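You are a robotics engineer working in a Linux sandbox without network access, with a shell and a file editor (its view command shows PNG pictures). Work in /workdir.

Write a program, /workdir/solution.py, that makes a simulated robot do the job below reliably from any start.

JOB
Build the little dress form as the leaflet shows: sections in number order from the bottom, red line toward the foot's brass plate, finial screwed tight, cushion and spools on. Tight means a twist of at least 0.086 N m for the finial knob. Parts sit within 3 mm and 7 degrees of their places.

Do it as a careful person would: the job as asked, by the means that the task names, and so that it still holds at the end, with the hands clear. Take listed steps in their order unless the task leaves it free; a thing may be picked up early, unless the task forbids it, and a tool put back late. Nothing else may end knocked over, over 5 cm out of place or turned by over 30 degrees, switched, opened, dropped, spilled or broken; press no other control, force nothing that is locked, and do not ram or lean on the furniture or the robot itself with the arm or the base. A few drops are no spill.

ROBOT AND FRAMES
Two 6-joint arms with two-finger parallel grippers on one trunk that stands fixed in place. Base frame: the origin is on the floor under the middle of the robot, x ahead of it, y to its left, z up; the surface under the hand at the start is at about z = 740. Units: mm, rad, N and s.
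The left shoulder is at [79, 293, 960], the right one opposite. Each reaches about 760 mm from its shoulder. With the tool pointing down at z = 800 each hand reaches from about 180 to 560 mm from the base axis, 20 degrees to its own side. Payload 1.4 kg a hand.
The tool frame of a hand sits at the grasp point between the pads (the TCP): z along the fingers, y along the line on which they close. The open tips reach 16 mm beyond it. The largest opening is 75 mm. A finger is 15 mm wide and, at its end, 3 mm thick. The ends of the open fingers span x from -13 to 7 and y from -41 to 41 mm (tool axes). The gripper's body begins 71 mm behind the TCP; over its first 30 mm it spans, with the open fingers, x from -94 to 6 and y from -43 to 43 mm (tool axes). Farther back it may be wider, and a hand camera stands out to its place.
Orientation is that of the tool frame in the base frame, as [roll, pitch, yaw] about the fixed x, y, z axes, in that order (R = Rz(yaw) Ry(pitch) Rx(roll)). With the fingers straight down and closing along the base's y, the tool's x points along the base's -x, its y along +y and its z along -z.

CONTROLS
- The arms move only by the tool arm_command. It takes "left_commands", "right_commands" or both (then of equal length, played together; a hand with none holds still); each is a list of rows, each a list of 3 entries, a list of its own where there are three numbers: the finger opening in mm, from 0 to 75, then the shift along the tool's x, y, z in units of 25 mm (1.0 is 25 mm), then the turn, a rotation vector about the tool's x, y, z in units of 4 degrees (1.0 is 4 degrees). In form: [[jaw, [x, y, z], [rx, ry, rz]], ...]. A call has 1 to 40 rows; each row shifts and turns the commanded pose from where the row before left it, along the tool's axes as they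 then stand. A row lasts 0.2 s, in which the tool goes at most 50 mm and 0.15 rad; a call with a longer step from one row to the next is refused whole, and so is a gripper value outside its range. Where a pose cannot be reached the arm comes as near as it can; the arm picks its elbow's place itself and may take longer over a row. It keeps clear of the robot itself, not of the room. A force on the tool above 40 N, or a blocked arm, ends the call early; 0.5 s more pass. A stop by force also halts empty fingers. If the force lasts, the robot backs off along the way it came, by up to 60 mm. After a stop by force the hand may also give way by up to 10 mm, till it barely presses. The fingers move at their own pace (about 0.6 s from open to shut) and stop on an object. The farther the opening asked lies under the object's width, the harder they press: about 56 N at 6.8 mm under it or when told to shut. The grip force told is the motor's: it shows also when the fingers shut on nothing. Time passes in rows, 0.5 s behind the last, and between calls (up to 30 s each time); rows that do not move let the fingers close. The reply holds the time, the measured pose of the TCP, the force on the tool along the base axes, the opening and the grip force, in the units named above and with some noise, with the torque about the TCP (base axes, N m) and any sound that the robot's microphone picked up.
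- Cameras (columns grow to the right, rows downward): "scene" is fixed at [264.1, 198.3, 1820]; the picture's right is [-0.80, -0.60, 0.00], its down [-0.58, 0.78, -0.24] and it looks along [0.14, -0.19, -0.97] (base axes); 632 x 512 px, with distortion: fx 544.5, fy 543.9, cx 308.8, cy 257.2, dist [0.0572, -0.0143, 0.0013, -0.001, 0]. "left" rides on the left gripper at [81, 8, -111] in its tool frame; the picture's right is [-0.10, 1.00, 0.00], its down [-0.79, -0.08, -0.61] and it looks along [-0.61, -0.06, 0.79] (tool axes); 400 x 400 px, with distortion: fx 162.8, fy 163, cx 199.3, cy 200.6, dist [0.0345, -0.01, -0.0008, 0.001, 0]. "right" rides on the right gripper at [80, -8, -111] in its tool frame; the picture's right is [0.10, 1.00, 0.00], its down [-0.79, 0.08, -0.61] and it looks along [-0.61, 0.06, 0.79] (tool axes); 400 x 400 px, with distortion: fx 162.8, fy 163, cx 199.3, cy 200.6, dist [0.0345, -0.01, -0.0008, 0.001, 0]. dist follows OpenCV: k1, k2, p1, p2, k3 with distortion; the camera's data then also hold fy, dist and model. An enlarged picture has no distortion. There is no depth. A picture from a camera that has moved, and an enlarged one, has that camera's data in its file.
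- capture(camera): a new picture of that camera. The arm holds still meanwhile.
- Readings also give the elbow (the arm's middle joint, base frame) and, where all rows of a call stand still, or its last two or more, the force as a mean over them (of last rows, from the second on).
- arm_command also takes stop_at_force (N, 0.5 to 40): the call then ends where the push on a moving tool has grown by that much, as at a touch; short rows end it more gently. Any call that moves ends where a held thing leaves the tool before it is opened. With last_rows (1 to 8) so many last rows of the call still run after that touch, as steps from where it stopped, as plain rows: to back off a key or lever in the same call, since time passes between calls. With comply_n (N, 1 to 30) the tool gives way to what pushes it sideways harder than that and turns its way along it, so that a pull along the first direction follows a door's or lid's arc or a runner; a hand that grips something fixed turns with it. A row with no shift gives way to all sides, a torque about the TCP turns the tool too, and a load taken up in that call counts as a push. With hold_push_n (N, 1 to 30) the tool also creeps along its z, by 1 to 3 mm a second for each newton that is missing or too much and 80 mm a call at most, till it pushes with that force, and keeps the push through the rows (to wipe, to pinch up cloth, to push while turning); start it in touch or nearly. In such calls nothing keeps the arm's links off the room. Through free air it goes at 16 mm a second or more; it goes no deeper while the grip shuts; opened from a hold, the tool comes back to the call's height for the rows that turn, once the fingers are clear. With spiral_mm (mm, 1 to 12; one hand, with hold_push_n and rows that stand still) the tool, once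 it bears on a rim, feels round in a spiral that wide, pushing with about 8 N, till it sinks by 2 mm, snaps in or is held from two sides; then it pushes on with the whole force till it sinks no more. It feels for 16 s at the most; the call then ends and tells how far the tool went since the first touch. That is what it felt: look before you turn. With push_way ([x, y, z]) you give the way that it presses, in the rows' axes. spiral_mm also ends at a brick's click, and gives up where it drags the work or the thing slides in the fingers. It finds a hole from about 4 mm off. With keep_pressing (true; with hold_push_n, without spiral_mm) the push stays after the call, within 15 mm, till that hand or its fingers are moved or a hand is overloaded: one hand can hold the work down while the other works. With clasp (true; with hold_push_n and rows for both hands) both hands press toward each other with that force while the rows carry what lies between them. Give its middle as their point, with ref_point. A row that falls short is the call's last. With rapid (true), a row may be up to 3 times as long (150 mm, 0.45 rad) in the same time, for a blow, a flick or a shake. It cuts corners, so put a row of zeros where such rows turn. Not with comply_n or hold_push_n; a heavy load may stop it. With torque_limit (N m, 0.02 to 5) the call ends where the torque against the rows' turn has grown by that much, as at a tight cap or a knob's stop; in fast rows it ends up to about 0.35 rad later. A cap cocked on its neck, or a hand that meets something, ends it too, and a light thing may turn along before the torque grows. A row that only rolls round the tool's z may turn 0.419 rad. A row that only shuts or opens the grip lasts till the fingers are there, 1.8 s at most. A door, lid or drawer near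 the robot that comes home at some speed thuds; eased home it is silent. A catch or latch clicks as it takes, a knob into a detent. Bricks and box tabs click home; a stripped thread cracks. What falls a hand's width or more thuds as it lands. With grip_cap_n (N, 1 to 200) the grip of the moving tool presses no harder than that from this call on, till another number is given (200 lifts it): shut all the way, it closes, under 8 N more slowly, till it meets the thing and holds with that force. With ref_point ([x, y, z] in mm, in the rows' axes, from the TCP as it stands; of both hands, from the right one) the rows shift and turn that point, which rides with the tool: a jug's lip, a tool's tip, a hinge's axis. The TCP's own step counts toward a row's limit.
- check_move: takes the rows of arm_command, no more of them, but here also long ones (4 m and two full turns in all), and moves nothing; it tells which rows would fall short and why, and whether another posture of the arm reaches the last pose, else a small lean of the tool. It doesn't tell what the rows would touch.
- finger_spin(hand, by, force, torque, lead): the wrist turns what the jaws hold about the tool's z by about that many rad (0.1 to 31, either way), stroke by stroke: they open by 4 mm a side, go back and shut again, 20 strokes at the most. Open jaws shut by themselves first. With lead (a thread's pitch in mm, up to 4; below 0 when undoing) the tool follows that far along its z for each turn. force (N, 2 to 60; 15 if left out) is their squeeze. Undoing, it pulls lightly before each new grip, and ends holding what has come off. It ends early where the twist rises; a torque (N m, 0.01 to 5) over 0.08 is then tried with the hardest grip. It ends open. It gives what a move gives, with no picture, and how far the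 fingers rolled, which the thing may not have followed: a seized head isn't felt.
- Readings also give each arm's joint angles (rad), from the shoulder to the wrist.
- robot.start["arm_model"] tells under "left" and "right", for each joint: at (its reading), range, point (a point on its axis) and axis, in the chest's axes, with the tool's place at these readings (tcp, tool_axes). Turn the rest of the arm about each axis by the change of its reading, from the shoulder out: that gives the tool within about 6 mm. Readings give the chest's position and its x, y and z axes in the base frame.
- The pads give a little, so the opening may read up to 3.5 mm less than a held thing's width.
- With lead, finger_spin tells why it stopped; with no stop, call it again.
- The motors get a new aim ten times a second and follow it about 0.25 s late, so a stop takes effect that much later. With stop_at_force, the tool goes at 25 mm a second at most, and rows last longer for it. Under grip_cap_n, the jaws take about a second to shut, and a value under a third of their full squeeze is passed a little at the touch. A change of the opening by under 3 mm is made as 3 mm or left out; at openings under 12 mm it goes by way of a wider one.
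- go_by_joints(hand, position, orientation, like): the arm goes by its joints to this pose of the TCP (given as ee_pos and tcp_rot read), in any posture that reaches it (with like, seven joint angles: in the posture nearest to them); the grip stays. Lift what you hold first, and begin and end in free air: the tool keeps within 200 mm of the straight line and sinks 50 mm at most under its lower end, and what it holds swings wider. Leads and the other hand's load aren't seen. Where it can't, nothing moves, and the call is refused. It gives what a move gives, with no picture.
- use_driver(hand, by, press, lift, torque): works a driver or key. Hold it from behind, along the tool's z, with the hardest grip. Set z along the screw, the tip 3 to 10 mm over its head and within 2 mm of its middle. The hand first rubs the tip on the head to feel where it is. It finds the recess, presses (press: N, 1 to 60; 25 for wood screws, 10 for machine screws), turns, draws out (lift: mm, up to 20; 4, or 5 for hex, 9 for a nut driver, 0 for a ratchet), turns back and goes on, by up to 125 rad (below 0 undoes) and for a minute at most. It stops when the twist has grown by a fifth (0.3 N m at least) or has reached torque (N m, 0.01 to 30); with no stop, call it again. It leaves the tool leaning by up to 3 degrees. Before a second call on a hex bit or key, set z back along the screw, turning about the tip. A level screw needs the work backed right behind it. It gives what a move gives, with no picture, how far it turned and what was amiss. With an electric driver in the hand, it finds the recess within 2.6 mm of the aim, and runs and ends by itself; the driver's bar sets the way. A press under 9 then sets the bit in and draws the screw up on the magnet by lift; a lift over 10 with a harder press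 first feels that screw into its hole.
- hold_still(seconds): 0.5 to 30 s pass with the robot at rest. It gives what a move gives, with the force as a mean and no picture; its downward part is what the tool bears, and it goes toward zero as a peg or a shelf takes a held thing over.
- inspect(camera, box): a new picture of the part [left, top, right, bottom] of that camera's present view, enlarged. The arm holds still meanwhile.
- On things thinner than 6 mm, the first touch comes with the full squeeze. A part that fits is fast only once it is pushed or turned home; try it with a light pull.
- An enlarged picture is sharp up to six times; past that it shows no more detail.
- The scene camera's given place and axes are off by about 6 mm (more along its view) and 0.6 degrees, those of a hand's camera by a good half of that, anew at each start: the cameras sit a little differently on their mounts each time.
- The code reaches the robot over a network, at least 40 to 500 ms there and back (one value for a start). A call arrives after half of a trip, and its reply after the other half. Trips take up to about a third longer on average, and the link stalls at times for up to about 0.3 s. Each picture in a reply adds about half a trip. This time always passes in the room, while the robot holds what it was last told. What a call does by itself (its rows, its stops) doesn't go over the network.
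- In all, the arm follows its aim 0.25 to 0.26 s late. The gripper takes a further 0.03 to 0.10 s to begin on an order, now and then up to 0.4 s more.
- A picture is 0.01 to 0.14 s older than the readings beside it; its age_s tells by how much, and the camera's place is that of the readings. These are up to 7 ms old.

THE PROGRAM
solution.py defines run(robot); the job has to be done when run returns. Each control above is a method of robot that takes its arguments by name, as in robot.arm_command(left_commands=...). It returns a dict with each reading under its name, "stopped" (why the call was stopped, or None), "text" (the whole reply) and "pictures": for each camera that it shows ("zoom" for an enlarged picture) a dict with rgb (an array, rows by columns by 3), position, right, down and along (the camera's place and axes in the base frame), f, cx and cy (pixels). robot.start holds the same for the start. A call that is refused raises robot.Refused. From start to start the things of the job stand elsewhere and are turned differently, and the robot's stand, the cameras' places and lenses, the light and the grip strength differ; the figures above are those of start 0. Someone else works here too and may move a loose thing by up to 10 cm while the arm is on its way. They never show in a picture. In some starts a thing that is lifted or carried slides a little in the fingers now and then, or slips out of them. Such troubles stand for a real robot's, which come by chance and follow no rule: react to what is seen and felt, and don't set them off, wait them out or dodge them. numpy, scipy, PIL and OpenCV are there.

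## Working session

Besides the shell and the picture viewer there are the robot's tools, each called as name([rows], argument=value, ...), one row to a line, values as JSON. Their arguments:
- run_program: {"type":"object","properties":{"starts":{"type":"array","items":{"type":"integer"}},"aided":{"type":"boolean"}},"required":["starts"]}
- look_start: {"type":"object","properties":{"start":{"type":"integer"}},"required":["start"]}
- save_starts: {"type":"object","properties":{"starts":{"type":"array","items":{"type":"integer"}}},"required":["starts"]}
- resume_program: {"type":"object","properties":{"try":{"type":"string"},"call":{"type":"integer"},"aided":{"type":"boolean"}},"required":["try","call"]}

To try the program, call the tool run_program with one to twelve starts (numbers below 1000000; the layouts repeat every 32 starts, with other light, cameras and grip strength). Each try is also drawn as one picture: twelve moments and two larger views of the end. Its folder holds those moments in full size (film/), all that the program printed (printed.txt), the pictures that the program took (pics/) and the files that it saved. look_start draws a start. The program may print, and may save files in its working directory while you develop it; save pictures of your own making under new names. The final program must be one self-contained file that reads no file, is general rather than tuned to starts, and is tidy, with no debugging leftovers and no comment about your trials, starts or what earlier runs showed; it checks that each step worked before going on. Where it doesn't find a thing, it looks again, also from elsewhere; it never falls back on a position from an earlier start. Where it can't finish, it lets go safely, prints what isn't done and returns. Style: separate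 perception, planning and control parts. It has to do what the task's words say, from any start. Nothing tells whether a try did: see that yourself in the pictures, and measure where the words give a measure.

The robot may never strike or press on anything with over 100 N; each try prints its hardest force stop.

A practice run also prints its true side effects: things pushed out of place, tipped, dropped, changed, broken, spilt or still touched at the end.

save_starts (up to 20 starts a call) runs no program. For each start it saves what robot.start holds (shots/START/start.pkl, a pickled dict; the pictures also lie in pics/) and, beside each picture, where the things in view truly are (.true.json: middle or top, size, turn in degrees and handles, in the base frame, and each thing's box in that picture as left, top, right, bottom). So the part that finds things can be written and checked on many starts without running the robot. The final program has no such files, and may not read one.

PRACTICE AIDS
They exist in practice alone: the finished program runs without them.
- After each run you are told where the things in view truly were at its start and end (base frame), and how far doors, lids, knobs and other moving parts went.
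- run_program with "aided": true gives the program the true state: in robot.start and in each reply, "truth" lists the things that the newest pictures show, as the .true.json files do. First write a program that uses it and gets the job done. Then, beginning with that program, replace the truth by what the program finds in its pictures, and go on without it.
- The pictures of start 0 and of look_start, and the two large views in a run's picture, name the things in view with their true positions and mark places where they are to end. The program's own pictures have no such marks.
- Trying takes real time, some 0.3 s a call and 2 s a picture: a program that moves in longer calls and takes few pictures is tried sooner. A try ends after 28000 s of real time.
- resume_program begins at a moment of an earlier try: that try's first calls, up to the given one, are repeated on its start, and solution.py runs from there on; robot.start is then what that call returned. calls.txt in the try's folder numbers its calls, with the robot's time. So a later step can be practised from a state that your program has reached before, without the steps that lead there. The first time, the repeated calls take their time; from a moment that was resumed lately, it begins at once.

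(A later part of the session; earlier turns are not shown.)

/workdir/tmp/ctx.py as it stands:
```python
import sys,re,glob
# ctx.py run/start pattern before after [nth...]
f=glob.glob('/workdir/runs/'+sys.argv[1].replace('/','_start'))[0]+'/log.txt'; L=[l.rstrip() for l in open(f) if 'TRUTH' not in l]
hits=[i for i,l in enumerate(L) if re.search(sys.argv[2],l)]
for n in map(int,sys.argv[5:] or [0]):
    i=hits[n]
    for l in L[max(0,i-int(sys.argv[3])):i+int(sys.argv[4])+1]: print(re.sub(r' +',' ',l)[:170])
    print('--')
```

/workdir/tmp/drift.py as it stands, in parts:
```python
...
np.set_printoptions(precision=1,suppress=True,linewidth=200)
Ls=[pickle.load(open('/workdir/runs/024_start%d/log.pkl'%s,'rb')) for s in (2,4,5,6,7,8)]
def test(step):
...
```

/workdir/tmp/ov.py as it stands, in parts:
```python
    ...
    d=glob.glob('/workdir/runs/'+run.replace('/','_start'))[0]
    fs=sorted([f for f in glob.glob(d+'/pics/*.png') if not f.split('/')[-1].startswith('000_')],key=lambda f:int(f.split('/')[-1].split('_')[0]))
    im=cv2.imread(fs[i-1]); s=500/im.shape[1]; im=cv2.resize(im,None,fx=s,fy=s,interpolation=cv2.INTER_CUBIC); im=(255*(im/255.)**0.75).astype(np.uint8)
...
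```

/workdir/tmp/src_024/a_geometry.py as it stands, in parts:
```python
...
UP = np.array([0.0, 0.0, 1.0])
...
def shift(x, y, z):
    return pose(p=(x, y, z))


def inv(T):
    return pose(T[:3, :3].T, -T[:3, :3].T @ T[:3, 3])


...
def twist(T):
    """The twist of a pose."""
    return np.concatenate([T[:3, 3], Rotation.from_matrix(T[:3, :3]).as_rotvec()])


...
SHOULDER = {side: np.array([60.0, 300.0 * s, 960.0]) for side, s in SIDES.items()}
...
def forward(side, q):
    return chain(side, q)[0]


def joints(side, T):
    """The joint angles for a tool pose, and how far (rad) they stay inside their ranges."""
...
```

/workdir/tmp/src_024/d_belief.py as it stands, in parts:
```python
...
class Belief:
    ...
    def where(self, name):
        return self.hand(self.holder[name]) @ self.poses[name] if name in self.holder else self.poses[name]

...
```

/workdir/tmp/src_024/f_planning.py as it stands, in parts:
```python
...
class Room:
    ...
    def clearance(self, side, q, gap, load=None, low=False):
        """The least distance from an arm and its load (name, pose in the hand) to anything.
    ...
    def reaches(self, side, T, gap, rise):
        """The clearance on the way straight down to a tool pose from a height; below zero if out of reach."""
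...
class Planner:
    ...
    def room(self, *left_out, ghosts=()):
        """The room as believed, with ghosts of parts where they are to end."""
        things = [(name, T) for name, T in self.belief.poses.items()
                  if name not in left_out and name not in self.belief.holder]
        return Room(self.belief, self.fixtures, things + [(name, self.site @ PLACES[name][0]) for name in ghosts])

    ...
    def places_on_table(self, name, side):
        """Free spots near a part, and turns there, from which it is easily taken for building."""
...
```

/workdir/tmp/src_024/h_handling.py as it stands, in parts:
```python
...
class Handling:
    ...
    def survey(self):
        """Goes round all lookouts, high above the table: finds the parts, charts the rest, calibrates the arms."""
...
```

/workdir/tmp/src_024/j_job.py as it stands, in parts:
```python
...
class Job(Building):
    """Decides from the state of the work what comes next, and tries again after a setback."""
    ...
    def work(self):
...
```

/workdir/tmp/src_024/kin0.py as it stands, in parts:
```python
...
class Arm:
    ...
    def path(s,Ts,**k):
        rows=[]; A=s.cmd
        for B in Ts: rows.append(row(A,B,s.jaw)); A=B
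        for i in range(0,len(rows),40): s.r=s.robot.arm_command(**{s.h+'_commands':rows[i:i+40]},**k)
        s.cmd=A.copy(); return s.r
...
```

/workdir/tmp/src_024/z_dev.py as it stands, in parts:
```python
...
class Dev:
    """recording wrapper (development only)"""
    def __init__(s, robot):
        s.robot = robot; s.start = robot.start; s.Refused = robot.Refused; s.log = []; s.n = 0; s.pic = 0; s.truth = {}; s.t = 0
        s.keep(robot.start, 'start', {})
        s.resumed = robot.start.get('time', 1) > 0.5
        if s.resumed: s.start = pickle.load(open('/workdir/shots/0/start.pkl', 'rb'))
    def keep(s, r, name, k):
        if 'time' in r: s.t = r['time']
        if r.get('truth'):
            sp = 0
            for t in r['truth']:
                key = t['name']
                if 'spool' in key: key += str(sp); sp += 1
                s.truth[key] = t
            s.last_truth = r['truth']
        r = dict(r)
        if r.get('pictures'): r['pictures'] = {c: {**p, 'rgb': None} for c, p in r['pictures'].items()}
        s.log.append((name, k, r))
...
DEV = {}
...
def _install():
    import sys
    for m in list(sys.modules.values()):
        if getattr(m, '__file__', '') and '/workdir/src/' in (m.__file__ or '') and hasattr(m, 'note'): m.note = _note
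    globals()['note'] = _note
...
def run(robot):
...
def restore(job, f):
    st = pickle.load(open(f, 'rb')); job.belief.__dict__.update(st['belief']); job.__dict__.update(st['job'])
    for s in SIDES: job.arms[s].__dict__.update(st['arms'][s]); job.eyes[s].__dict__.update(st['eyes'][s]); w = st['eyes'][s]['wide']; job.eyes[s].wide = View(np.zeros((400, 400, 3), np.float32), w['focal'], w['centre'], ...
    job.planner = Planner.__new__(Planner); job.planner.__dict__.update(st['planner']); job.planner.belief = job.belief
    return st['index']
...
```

```bash
cd /workdir; ls runs/024_start10/pics | head -8; ls runs/024_start10 | tr '\n' ' '; cat > tmp/replay.py <<'E'
"""offline replay of a recorded try from a checkpoint:  from replay import *; job,r=load('024/10',380,src)"""
import sys,os,glob,pickle,numpy as np,cv2
class Done(BaseException): pass
class Stub:
    class Refused(Exception): pass
    def __init__(s,d,call,stop=10**9):
        s.L=pickle.load(open(d+'/log.pkl','rb')); s.i=call; s.stop=stop
        s.fs=sorted([f for f in glob.glob(d+'/pics/*.png') if not f.split('/')[-1].startswith('000_')],key=lambda f:int(f.split('/')[-1].split('_')[0]))
        s.p=sum(1 for n,k,r in s.L[1:call+1] if r.get('pictures'))
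        s.start=pickle.load(open('/workdir/shots/0/start.pkl','rb'))
        for c,p in s.L[0][2]['pictures'].items(): s.start['pictures'][c].update({k:v for k,v in p.items() if k!='rgb'})
        s.start.update({k:v for k,v in s.L[0][2].items() if k!='pictures'})
    def __getattr__(s,name):
        if name.startswith('__'): raise AttributeError(name)
        def call(**k):
            s.i+=1
            if s.i>=len(s.L) or s.i>s.stop: raise Done('end')
            n,kk,r=s.L[s.i]
            if n!=name: raise Done('diverged at %d: %s vs %s'%(s.i,n,name))
            if r.get('pictures'):
                for c in r['pictures']: r['pictures'][c]['rgb']=cv2.imread(s.fs[s.p])[:,:,::-1].copy()
                s.p+=1
            return r
        return call
def load(run,call,src='/workdir/src',stop=10**9,quiet=False):
    sys.path.insert(0,src)
    import z_dev as Z
    d='/workdir/runs/'+run.replace('/','_start')
    cks=sorted(f for f in glob.glob(d+'/ck_*') if int(f.split('ck_')[1][:4])<=call)
    n=int(cks[-1].split('ck_')[1][:4]) if cks else 0
    stub=Stub(d,n,stop); r=Z.Dev(stub); r.n=n; r.pic=stub.p
    Z.DEV.update(robot=r,out=open('/dev/null','w') if quiet else sys.stdout)
    for m in list(sys.modules.values()):
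        if (getattr(m,'__file__','') or '').startswith(src) and hasattr(m,'note'): m.note=Z._note
    job=Z.DEV['job']=Z.Job(r)
    if cks: Z.restore(job,cks[-1])
    return job,r,Z
def go(job,survey=False):
    try:
        if survey: job.survey()
        job.work()
    except Done as e: print('DONE',e)
E
cat > tmp/d1.py <<'E'
import sys; sys.path.insert(0,'/workdir/tmp')
from replay import *
job,r,Z=load('024/10',390,'/workdir/tmp/src_024',stop=412,quiet=True)
go(job)
from z_dev import *
print(r.n,job.belief.holder,job.busy)
side=job.busy; name='hem board'; P=job.planner
print(twist(job.belief.where(name)))
pl=P.places_on_table(name,side); print(len(pl),[ (t[:2,3].round(),round(c,1)) for t,c in pl[::18]])
hand=inv(job.belief.poses[name]); room=P.room()
for t,c in pl[:18]:
    q,m=joints(side,shift(0,0,25)@t@hand); print(round(c,1),round(m,2),room.reaches(side,t@hand,job.arms[side].gap+12,25))
E
python3 tmp/d1.py
```

```text
000_left.json
000_left.png
000_right.json
000_right.png
000_scene.json
000_scene.png
005_zoom.json
005_zoom.png
calls.txt ck_0082_stage_hemboard.pkl ck_0099_stage_section2.pkl ck_0118_place_foot_foot.pkl ck_0142_make_handy_section5.pkl ck_0159_make_handy_section3.pkl ck_0197_add_bluespool.pkl ck_0226_add_cushion.pkl ck_0253_add_yellowspool.pkl ck_0280_add_pole.pkl ck_0305_add_hemboard.pkl ck_0338_add_hemboard.pkl ck_0347_add_hemboard.pkl ck_0356_add_hemboard.pkl ck_0365_add_hemboard.pkl ck_0373_add_hemboard.pkl ck_0382_add_hemboard.pkl ck_0390_add_hemboard.pkl film film.png log.pkl log.txt log_marks.pkl pics printed.txt solution.py DONE diverged at 397: arm_command vs inspect
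396 {} left
[345.5   2.1 834.6  -0.    0.   -1.6]
144 [(array([300., 320.]), np.float64(7.4)), (array([580., 400.]), np.float64(7.8)), (array([280., 220.]), np.float64(8.1)), (array([260., 420.]), np.float64(8.5)), (array([320., 180.]), np.float64(9.8)), (array([420., 140.]), np.float64(10.2)), (array([260., 160.]), np.float64(11.0)), (array([460., -60.]), np.float64(12.7))]
7.4 -1.51 -1.0
7.4 -1.57 -1.0
7.4 -1.63 -1.0
6.4 -1.69 -1.0
5.2 -1.74 -1.0
4.3 -1.74 -1.0
3.8 -1.69 -1.0
3.5 -1.63 -1.0
3.4 -1.57 -1.0
3.4 -1.51 -1.0
3.4 -1.47 -1.0
3.5 -1.43 -1.0
3.8 -1.41 -1.0
4.3 -1.4 -1.0
5.2 -1.4 -1.0
6.4 -1.41 -1.0
7.4 -1.43 -1.0
7.4 -1.47 -1.0
```

```bash
cd /workdir; python3 tmp/ctx.py 024/10 "nowhere" 42 1 0; cat > tmp/d1.py <<'E'
import sys; sys.path.insert(0,'/workdir/tmp')
from replay import *
job,r,Z=load('024/1',200,'/workdir/tmp/src_024',stop=203,quiet=True)
go(job)
from z_dev import *
print(r.n,job.belief.holder,job.busy)
side=job.busy; name='cushion'; P=job.planner
print(twist(job.belief.where(name)))
E
python3 tmp/d1.py
```

```text
[c385 p187 t672] measure section 4 q=0.77 n=36 px=2.64 True 1.40 chi=2
[c386 p188 t672] measure hem board q=0.89 n=331 px=0.19 True 1.09 chi=0
[c386 p188 t672] measure pole q=0.00 n=0 px=0.20 False 11.10 chi=0
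[c387 p189 t672] measure hem board q=0.89 n=330 px=0.19 True 1.06 chi=0
[c387 p189 t672] measure pole q=0.00 n=0 px=0.20 False 11.21 chi=0
[c388 p190 t672] measure hem board q=0.89 n=329 px=0.19 True 1.06 chi=0
[c388 p190 t672] measure pole q=0.00 n=0 px=0.20 False 11.97 chi=0
[c388 p190 t672] SETBACK the hem board and its seat don't both show where they should
[c390 p191 t674] measure hem board q=0.77 n=94 px=0.89 True 0.41 chi=3
[c390 p191 t674] measure section 6 q=0.68 n=17 px=2.44 True 0.85 chi=1
[c390 p191 t674] measure section 4 q=0.71 n=33 px=2.65 True 1.06 chi=2
[c390 p191 t674] ===== add hem board
[c390 p191 t674] plan hem board True left 2.87 0.92
[c393 p192 t685] measure hem board q=0.93 n=343 px=0.23 True 3.30 chi=0
[c394 p193 t685] measure section 1 q=0.67 n=26 px=3.16 True 2.29 chi=2
[c394 p193 t685] measure section 2 q=0.81 n=43 px=2.57 True 1.20 chi=1
[c394 p193 t685] measure section 7 q=0.63 n=14 px=3.88 True 1.19 chi=0
[c394 p193 t685] measure section 3 q=0.73 n=21 px=3.18 True 0.95 chi=1
[c394 p193 t685] measure section 5 q=0.00 n=0 px=2.50 False 0.92 chi=1
[c394 p193 t685] measure finial q=0.00 n=0 px=1.83 False 0.71 chi=1
[c395 p194 t685] measure hem board q=0.91 n=339 px=0.20 True 1.09 chi=0
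[c395 p194 t685] measure pole q=0.00 n=0 px=0.20 False 11.99 chi=0
[c396 p195 t685] measure hem board q=0.91 n=338 px=0.20 True 1.06 chi=0
[c396 p195 t685] measure pole q=0.42 n=28 px=0.20 True 12.09 chi=18
[c396 p195 t685] left [-17.2 -2.5 -12.8 4. -1.8 2.8]
[c397 p195 t691] settle [1.5 0.7 1.4]
[c399 p196 t692] measure hem board q=0.77 n=239 px=0.23 True 1.57 chi=1
[c399 p196 t692] at [-1.3 -0.3 -1.6]
[c400 p196 t696] settle [ 1. -0. 2.1]
[c401 p196 t700] settle [-0.1 0.4 -1. ]
[c402 p196 t703] gripped hem board gap 55.20 width 56.00 force [-0.4 0.5 0.1] moved [-1.2 1.1 -1.9]
[c404 p197 t704] measure hem board q=0.73 n=245 px=0.23 True 4.19 chi=1
[c404 p197 t704] lifted hem board gap 55.20 force [-0.3 -0.1 -2. ] slid [ 0.4 -0.2 -0.5 -1.3 0.1 -0.1]
[c406 p198 t706] measure hem board q=0.72 n=246 px=0.23 True 2.99 chi=0
[c407 p199 t706] measure hem board q=0.71 n=247 px=0.19 True 1.09 chi=0
[c407 p199 t706] measure pole q=0.19 n=27 px=0.21 False 2.56 chi=0
[c408 p200 t706] measure hem board q=0.70 n=242 px=0.19 True 1.06 chi=0
[c408 p200 t706] measure pole q=0.22 n=30 px=0.21 False 6.79 chi=0
[c409 p201 t706] measure hem board q=0.71 n=245 px=0.19 True 1.06 chi=0
[c409 p201 t706] measure pole q=0.38 n=37 px=0.21 False 18.08 chi=0
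[c409 p201 t706] SETBACK the hem board and its seat don't both show where they should
[c412 p202 t710] measure hem board q=0.75 n=261 px=0.23 True 5.92 chi=0
[c412 p202 t710] SETBACK there is nowhere to put the hem board down
[c414 p203 t711] measure hem board q=0.73 n=255 px=0.24 True 5.93 chi=0
--
Setback: the cushion isn't in the hand as it should be
Setback: there is nowhere to put the cushion down
DONE end
203 {'cushion': 'left'} left
[653.9 398.8 800.5  -0.1   0.8  -0.1]
```

```bash
cd /workdir; cat > tmp/d1.py <<'E'
import sys; sys.path.insert(0,'/workdir/tmp')
from replay import *
job,r,Z=load('024/9',310,'/workdir/tmp/src_024',stop=310,quiet=True)
go(job)
from z_dev import *
np.set_printoptions(precision=2)
print(r.n,job.belief.holder,job.busy)
side=job.busy; name='pole'; P=job.planner; room=P.room(); q=job.arms[side].q
print(twist(job.belief.where(name)),q,job.clearance(side,q),twist(inv(job.belief.poses[name])))
T=forward(side,q); inward=(SHOULDER[side]-T[:3,3])*[1,1,0]
for pull in (-0.3,0,0.15):
  for rise in (0,35,90,160,250):
    qq,m=joints(side,shift(*(inward*pull+UP*rise))@T); print(pull,rise,round(m,2),round(job.clearance(side,qq),1))
E
python3 tmp/d1.py;  python3 tmp/ctx.py 024/9 "no free way" 12 1 0; python3 tmp/ctx.py 024/3 "no free way" 14 8 0 | grep -v measure; tail -60 runs/024_start3/log.txt | grep -v measure | cut -c1-110 | tail -32
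```

```text
Setback: there is no free way
DONE end
310 {'pole': 'right'} right
[263.37 272.62 761.48   0.     0.    -0.33] [ 1.23  1.05 -0.81 -0.86 -0.04  0.06] 15.479912424839146 [-0.   -4.9  98.2  -1.9   1.89  0.55]
-0.3 0 -0.18 -10.8
-0.3 35 -0.18 14.6
-0.3 90 -0.18 24.1
-0.3 160 -0.18 19.9
-0.3 250 -0.18 60.0
0 0 0.34 15.5
0 35 0.15 16.6
0 90 -0.18 24.7
0 160 -0.18 60.0
0 250 -0.18 60.0
0.15 0 1.11 23.4
0.15 35 1.03 54.0
0.15 90 0.84 57.3
0.15 160 0.49 60.0
0.15 250 -0.18 60.0
[c302 p131 t703] measure pole q=0.69 n=181 px=0.28 True 2.83 chi=3
[c303 p132 t703] measure section 2 q=0.84 n=47 px=2.51 True 1.88 chi=3
[c303 p132 t703] measure section 3 q=0.91 n=129 px=1.25 True 0.94 chi=1
[c303 p132 t703] measure section 6 q=0.65 n=53 px=1.77 True 0.91 chi=1
[c303 p132 t703] measure section 4 q=0.78 n=37 px=2.17 True 0.72 chi=1
[c304 p132 t710] settle [ 4.1 -1.2 3.2]
[c305 p132 t714] settle [ -1.3 -1.7 -10.2]
[c307 p133 t716] measure pole q=0.77 n=233 px=0.29 True 1.75 chi=1
[c307 p133 t716] at [-0.6 -0.7 -0.6]
[c308 p133 t718] gripped pole gap 10.80 width 11.40 force [ 0.1 -2.4 0.9] moved [-1. -0.3 -0.2]
[c310 p134 t720] measure pole q=0.75 n=198 px=0.30 True 2.78 chi=1
[c310 p134 t720] lifted pole gap 10.80 force [-0.8 -3.1 -1.7] slid [-0.6 0.2 0.8 0.4 0.3 0.6]
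[c310 p134 t720] SETBACK there is no free way
[c313 p135 t726] measure pole q=0.71 n=188 px=0.29 True 3.95 chi=0
--
[c498 p212 t922] left [ 0.7 -0.2 0.6 -0.2 0.1 -0.2]
[c498 p212 t922] ===== add section 2
[c498 p212 t922] plan section 2 True left 5.78 0.10
[c503 p214 t937] settle [-5.4 -1.4 -1.2]
[c504 p214 t942] settle [-3.7 -1.1 -2.1]
[c506 p215 t943] at [ 0.1 -0.9 -0.2]
[c507 p215 t945] gripped section 2 gap 56.90 width 57.67 force [0.1 0.6 2. ] moved [ 0.8 -1. 0.4]
[c509 p216 t947] lifted section 2 gap 56.90 force [-1.6 0.7 -1.3] slid [ 0.6 0.2 1. 0. -0.1 -0.3]
[c509 p216 t947] SETBACK there is no free way
[c516 p219 t959] settle [-4.3 -0.8 -2.8]
[c517 p219 t963] settle [-1.8 -0.9 0.3]
[c518 p219 t965] down [-2.1 -1. -0. ] [1.1 0.1 2.5]
[c521 p220 t968] ===== add section 2
[c521 p220 t968] plan section 2 True left 4.35 0.38
--
[c700 p291 t1284] settle [ 1.1 -2.7  0.1] 
[c702 p292 t1286] at [-0.9  0.3 -0. ] 
[c703 p292 t1288] gripped finial gap 27.20 width 28.00 force [0.3 0.6 0.8] moved [-0.4 -0.2  1.8] 
[c705 p293 t1290] lifted finial gap 27.20 force [-1.1 -0.2 -1.3] slid [ 0.8 -0.1  1.5 -0.1 -0.1  0. ] 
[c709 p295 t1296] settle [1.4 0.6 1.1] 
[c710 p295 t1298] down [-1.9  0.5 -0.3] [-0.6 -1.   0.3] 
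[c713 p296 t1301] ===== add section 5 
[c713 p296 t1301] plan section 5 True None inf None 
[c713 p296 t1301] plan section 5 False None inf None 
[c713 p296 t1301] plan finial False right 2.02 0.38 
[c717 p298 t1309] settle [ 1.7  1.3 -1.1] 
[c718 p298 t1313] settle [ 0.4  2.  -0.1] 
[c720 p299 t1314] at [ 0.1  0.3 -0.6] 
[c721 p299 t1317] gripped finial gap 27.20 width 28.00 force [-0.1 -1.1  0.4] moved [0.2 0.1 0.8] 
[c723 p300 t1318] lifted finial gap 27.20 force [-0.7  0.4 -0.6] slid [ 0.7 -0.1  1.3  0.2 -0.4  0. ] 
[c727 p302 t1324] settle [3.  3.2 0.7] 
[c728 p302 t1329] settle [-0.4 -2.  -1.2] 
[c729 p302 t1330] down [ 1.3 -1.3  0.1] [ 0.1 -0.2  3.7] 
[c732 p303 t1334] ===== add section 5 
[c732 p303 t1334] plan section 5 True None inf None 
[c732 p303 t1334] plan section 5 False None inf None 
[c732 p303 t1334] plan finial False right 2.02 0.38 
[c736 p305 t1341] settle [ 2.4  3.4 -0.3] 
[c737 p305 t1346] settle [ 0.4  0.5 -0.7] 
[c739 p306 t1347] at [ 0.8 -1.   1.2] 
[c740 p306 t1350] gripped finial gap 27.20 width 28.00 force [0.2 0.4 0.8] moved [-0.3  0.3  1.3] 
[c742 p307 t1351] lifted finial gap 27.20 force [ 0.1 -0.7 -1.2] slid [-0.8  0.3  0.1  0.2 -0.1  0. ] 
[c746 p309 t1358] settle [1.3 2.5 0.7] 
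[c747 p309 t1359] down [-0.7  0.8 -0. ] [-0.9 -1.3  3.1] 
[c750 p310 t1362] ===== add section 5 
[c751 p310 t1366] END ['section 4'] False False 
[c751 p310 t1366] cpu 72.46 
```

```bash
cd /workdir; ls shots; cat tmp/layouts.py | head -30; python3 - <<'E'
import json,glob,numpy as np
for s in range(16):
    T={}
    for f in glob.glob('/workdir/shots/%d/pics/*.true.json'%s)+glob.glob('/workdir/shots/%d/*.true.json'%s):
        J=json.load(open(f)); J=J if isinstance(J,list) else J.get('things',J)
        for t in J: T[t['name']+str(t['centre'] if 'spool' in t['name'] else '')]=t
    rows=sorted([(min(np.hypot(t['centre'][0]-60,t['centre'][1]-y) for y in (300,-300)),t['name'],t['centre'][:2]) for t in T.values()],reverse=True)
    print(s,len(rows),' | '.join('%.0f %s %s'%r for r in rows[:3]),' near: %.0f %s %s'%rows[-1])
E
```

```text
0
1
10
11
12
13
14
15
2
3
4
5
6
7
8
9
import sys; sys.path.insert(0,'src')
import json,glob,numpy as np
from models0 import *
for s in range(16):
    seen={}
    for f in sorted(glob.glob(f'shots/{s}/pics/*.true.json')):
        t=json.load(open(f)); t=t if isinstance(t,list) else t.get('things',t)
        for x in t:
            seen[(x['name'],round(x['centre'][0]),round(x['centre'][1]))]=x
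    o=[]
    for (n,x,y),v in seen.items():
        k=NAMES.get(n) or ('sp' if 'spool' in n else None)
        if k is None: continue
        r=np.hypot(x-60,abs(y)-300)
        o.append((r,k,x,y,v['yaw']))
    o.sort(reverse=True)
    print(s,len(o),' '.join(f'{k}({x},{y})r{r:.0f}' for r,k,x,y,_ in o[:6]))
0 16 637 finial knob [635.0, -25.0] | 606 bust section [666.0, -321.0] | 576 short thread spool [632.0, -236.0]  near: 295 neck piece [331.0, -183.0]
1 16 660 short thread spool [718.0, -345.0] | 613 pin cushion ring [666.0, 395.0] | 571 shoulder section [551.0, 8.0]  near: 248 waist section [305.0, -264.0]
2 16 687 short thread spool [737.0, -183.0] | 635 turned pole [693.0, 352.0] | 601 belly section [623.0, 90.0]  near: 257 waist section [312.0, -351.0]
3 16 721 turned pole [739.0, 58.0] | 720 waist section [750.0, -506.0] | 672 belly section [710.0, 131.0]  near: 263 bust section [321.0, -269.0]
4 16 577 pin cushion ring [607.0, 116.0] | 573 neck piece [631.0, -250.0] | 527 short thread spool [569.0, -437.0]  near: 249 turned pole [281.0, 185.0]
5 16 614 finial knob [659.0, -434.0] | 596 short thread spool [621.0, -98.0] | 583 pin cushion ring [573.0, 22.0]  near: 281 seat section [341.0, -309.0]
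6 16 657 short thread spool [677.0, -73.0] | 610 short thread spool [609.0, 34.0] | 596 finial knob [647.0, -196.0]  near: 265 rib section [325.0, 305.0]
7 16 712 short thread spool [760.0, -429.0] | 683 shoulder section [696.0, -51.0] | 633 belly section [641.0, 49.0]  near: 328 short thread spool [347.0, -459.0]
8 16 598 rib section [648.0, 193.0] | 591 finial knob [645.0, -382.0] | 562 neck piece [545.0, -16.0]  near: 243 short thread spool [249.0, -452.0]
9 16 565 pin cushion ring [625.0, 310.0] | 564 short thread spool [592.0, -114.0] | 535 iron foot [527.0, 38.0]  near: 207 turned pole [265.0, 274.0]
10 16 631 shoulder section [676.0, 163.0] | 569 pin cushion ring [567.0, 41.0] | 560 bust section [581.0, -505.0]  near: 246 waist section [304.0, -270.0]
11 16 678 turned pole [681.0, 29.0] | 614 hem section [668.0, -385.0] | 613 short thread spool [665.0, -202.0]  near: 255 rib section [306.0, 233.0]
12 16 666 finial knob [655.0, 1.0] | 618 pin cushion ring [637.0, 79.0] | 614 belly section [674.0, 314.0]  near: 275 seat section [320.0, -389.0]
13 16 704 bust section [710.0, 30.0] | 640 short thread spool [635.0, 20.0] | 629 shoulder section [667.0, 135.0]  near: 300 hip section [351.0, 229.0]
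14 16 707 pin cushion ring [709.0, 20.0] | 683 turned pole [701.0, -64.0] | 626 hem section [651.0, -505.0]  near: 267 finial knob [319.0, -235.0]
15 16 609 finial knob [601.0, -580.0] | 606 neck piece [662.0, -234.0] | 574 shoulder section [613.0, -147.0]  near: 242 waist section [302.0, -313.0]
```

```bash
cd /workdir; python3 tmp/ctx.py 024/8 "passed its limit" 14 6 0 | grep -v measure; python3 - <<'E'
import pickle,numpy as np
L=pickle.load(open('/workdir/runs/024_start8/log.pkl','rb'))
for i in range(116,122):
    n,k,r=L[i]
    if 'left_force' in r: print(i,n,{a:b for a,b in k.items() if 'commands' not in a},len(k.get('left_commands',[])),k.get('left_commands',[[0]])[0][0],r['left_ee_pos'],r['left_force'],r['left_finger_gap'],r['left_grasp_force'])
print(L[119][2]['text'][-700:])
E
python3 tmp/ctx.py 024/7 "was blocked" 12 22 0 | grep -v measure
```

```text
[c107 p69 t169] settle [ 0.4 0.9 -0.5]
[c109 p70 t170] at [-0.5 1.5 -1. ]
[c110 p70 t173] gripped hem board gap 55.40 width 56.00 force [-0.3 -0.8 0.8] moved [0.2 0.9 1. ]
[c112 p71 t175] lifted hem board gap 55.40 force [-0.2 0.3 -1.1] slid [-0.1 0.2 2.3 -0.6 -0. 0. ]
[c116 p73 t188] settle [ 0.2 -0.4 1. ]
[c118 p73 t191] down [-0.6 -0.5 -0.8] [-1.9 0.4 4.9]
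[c119 p73 t192] STOPPED arm_command stopped in row 1 (left hand): the force on the tool passed its limit at 40 N (the readings are from after the stop); the commanded pos
[c119 p73 t192] SETBACK stopped in row 1 (left hand): the force on the tool passed its limit at 40 N (the readings are from after the stop); the commanded pose is now the
--
116 arm_command {} 20 0.0 [316.0, 284.7, 767.8] [-0.4, -0.9, -1.2] 55.4 16.4
117 arm_command {} 5 0.0 [316.4, 284.1, 757.4] [-1.0, 0.8, 6.7] 55.4 15.4
118 arm_command {} 2 0.0 [316.5, 284.6, 757.4] [-1.9, 0.4, 4.9] 55.4 15.4
119 arm_command {'grip_cap_n': 200} 3 69.4 [316.9, 285.0, 755.8] [-0.1, 0.0, 2.4] 69.4 0.1
120 arm_command {} 3 69.4 [316.9, 285.0, 755.8] [-0.2, 0.5, 1.5] 69.4 0.0
121 arm_command {} 7 69.4 [314.8, 284.7, 801.3] [-0.4, 0.6, -1.5] 69.4 0.1
292.9, 1210.1]
right_ee_pos: [249.0, -430.5, 1001.6]
right_tcp_rot: [3.14, 0.211, 2.541]
right_force: [0.4, 0.3, 0.0]
right_mean force: [0.56, 0.37, -0.02]
right_torque: [0.0, 0.01, 0.03]
right_finger_gap: 70.7
right_grasp_force: 0.2
right_joint angles: [-0.606, -0.185, 0.0, 1.892, 1.225, 1.567, -0.005]
right_elbow: [37.0, -284.1, 1220.0]
left joints allow a turn about the tool's z of: [1.745, -2.618]
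chest position: [0.1, -0.2, 960.0]
chest axes: [[1.0, 0.0, 0.0], [0.0, 1.0, 0.0], [0.0, 0.0, 1.0]]
stops so far: 1, the hardest at 40 N
stopped in row 1 (left hand): the force on the tool passed its limit at 40 N (the readings are from after the stop); the commanded pose is now the measured one
[c133 p88 t172] ===== place_foot foot
[c133 p88 t172] plan foot True right 9.65 0.58
[c137 p90 t181] settle [-1.1 -2.6 -3.4]
[c138 p90 t186] settle [0. 0.3 1. ]
[c140 p91 t187] at [ 0.1 -0.4 -1.6]
[c141 p91 t191] settle [-0.8 0.1 0.3]
[c142 p91 t192] gripped foot gap 20.00 width 20.00 force [-0.7 -0.1 -0.4] moved [-0.7 -0.1 0.2]
[c151 p94 t211] settle [1.2 0.6 2. ]
[c155 p94 t217] down [-0.3 4.3 -0.3] [ 2.4 -2.2 -1.1]
[c158 p95 t220] ===== place_foot foot
[c158 p95 t220] plan foot True right 2.47 0.25
[c162 p97 t234] settle [-1.6 0.5 -4.2]
[c163 p97 t238] settle [-0.8 0. 2.2]
--
```

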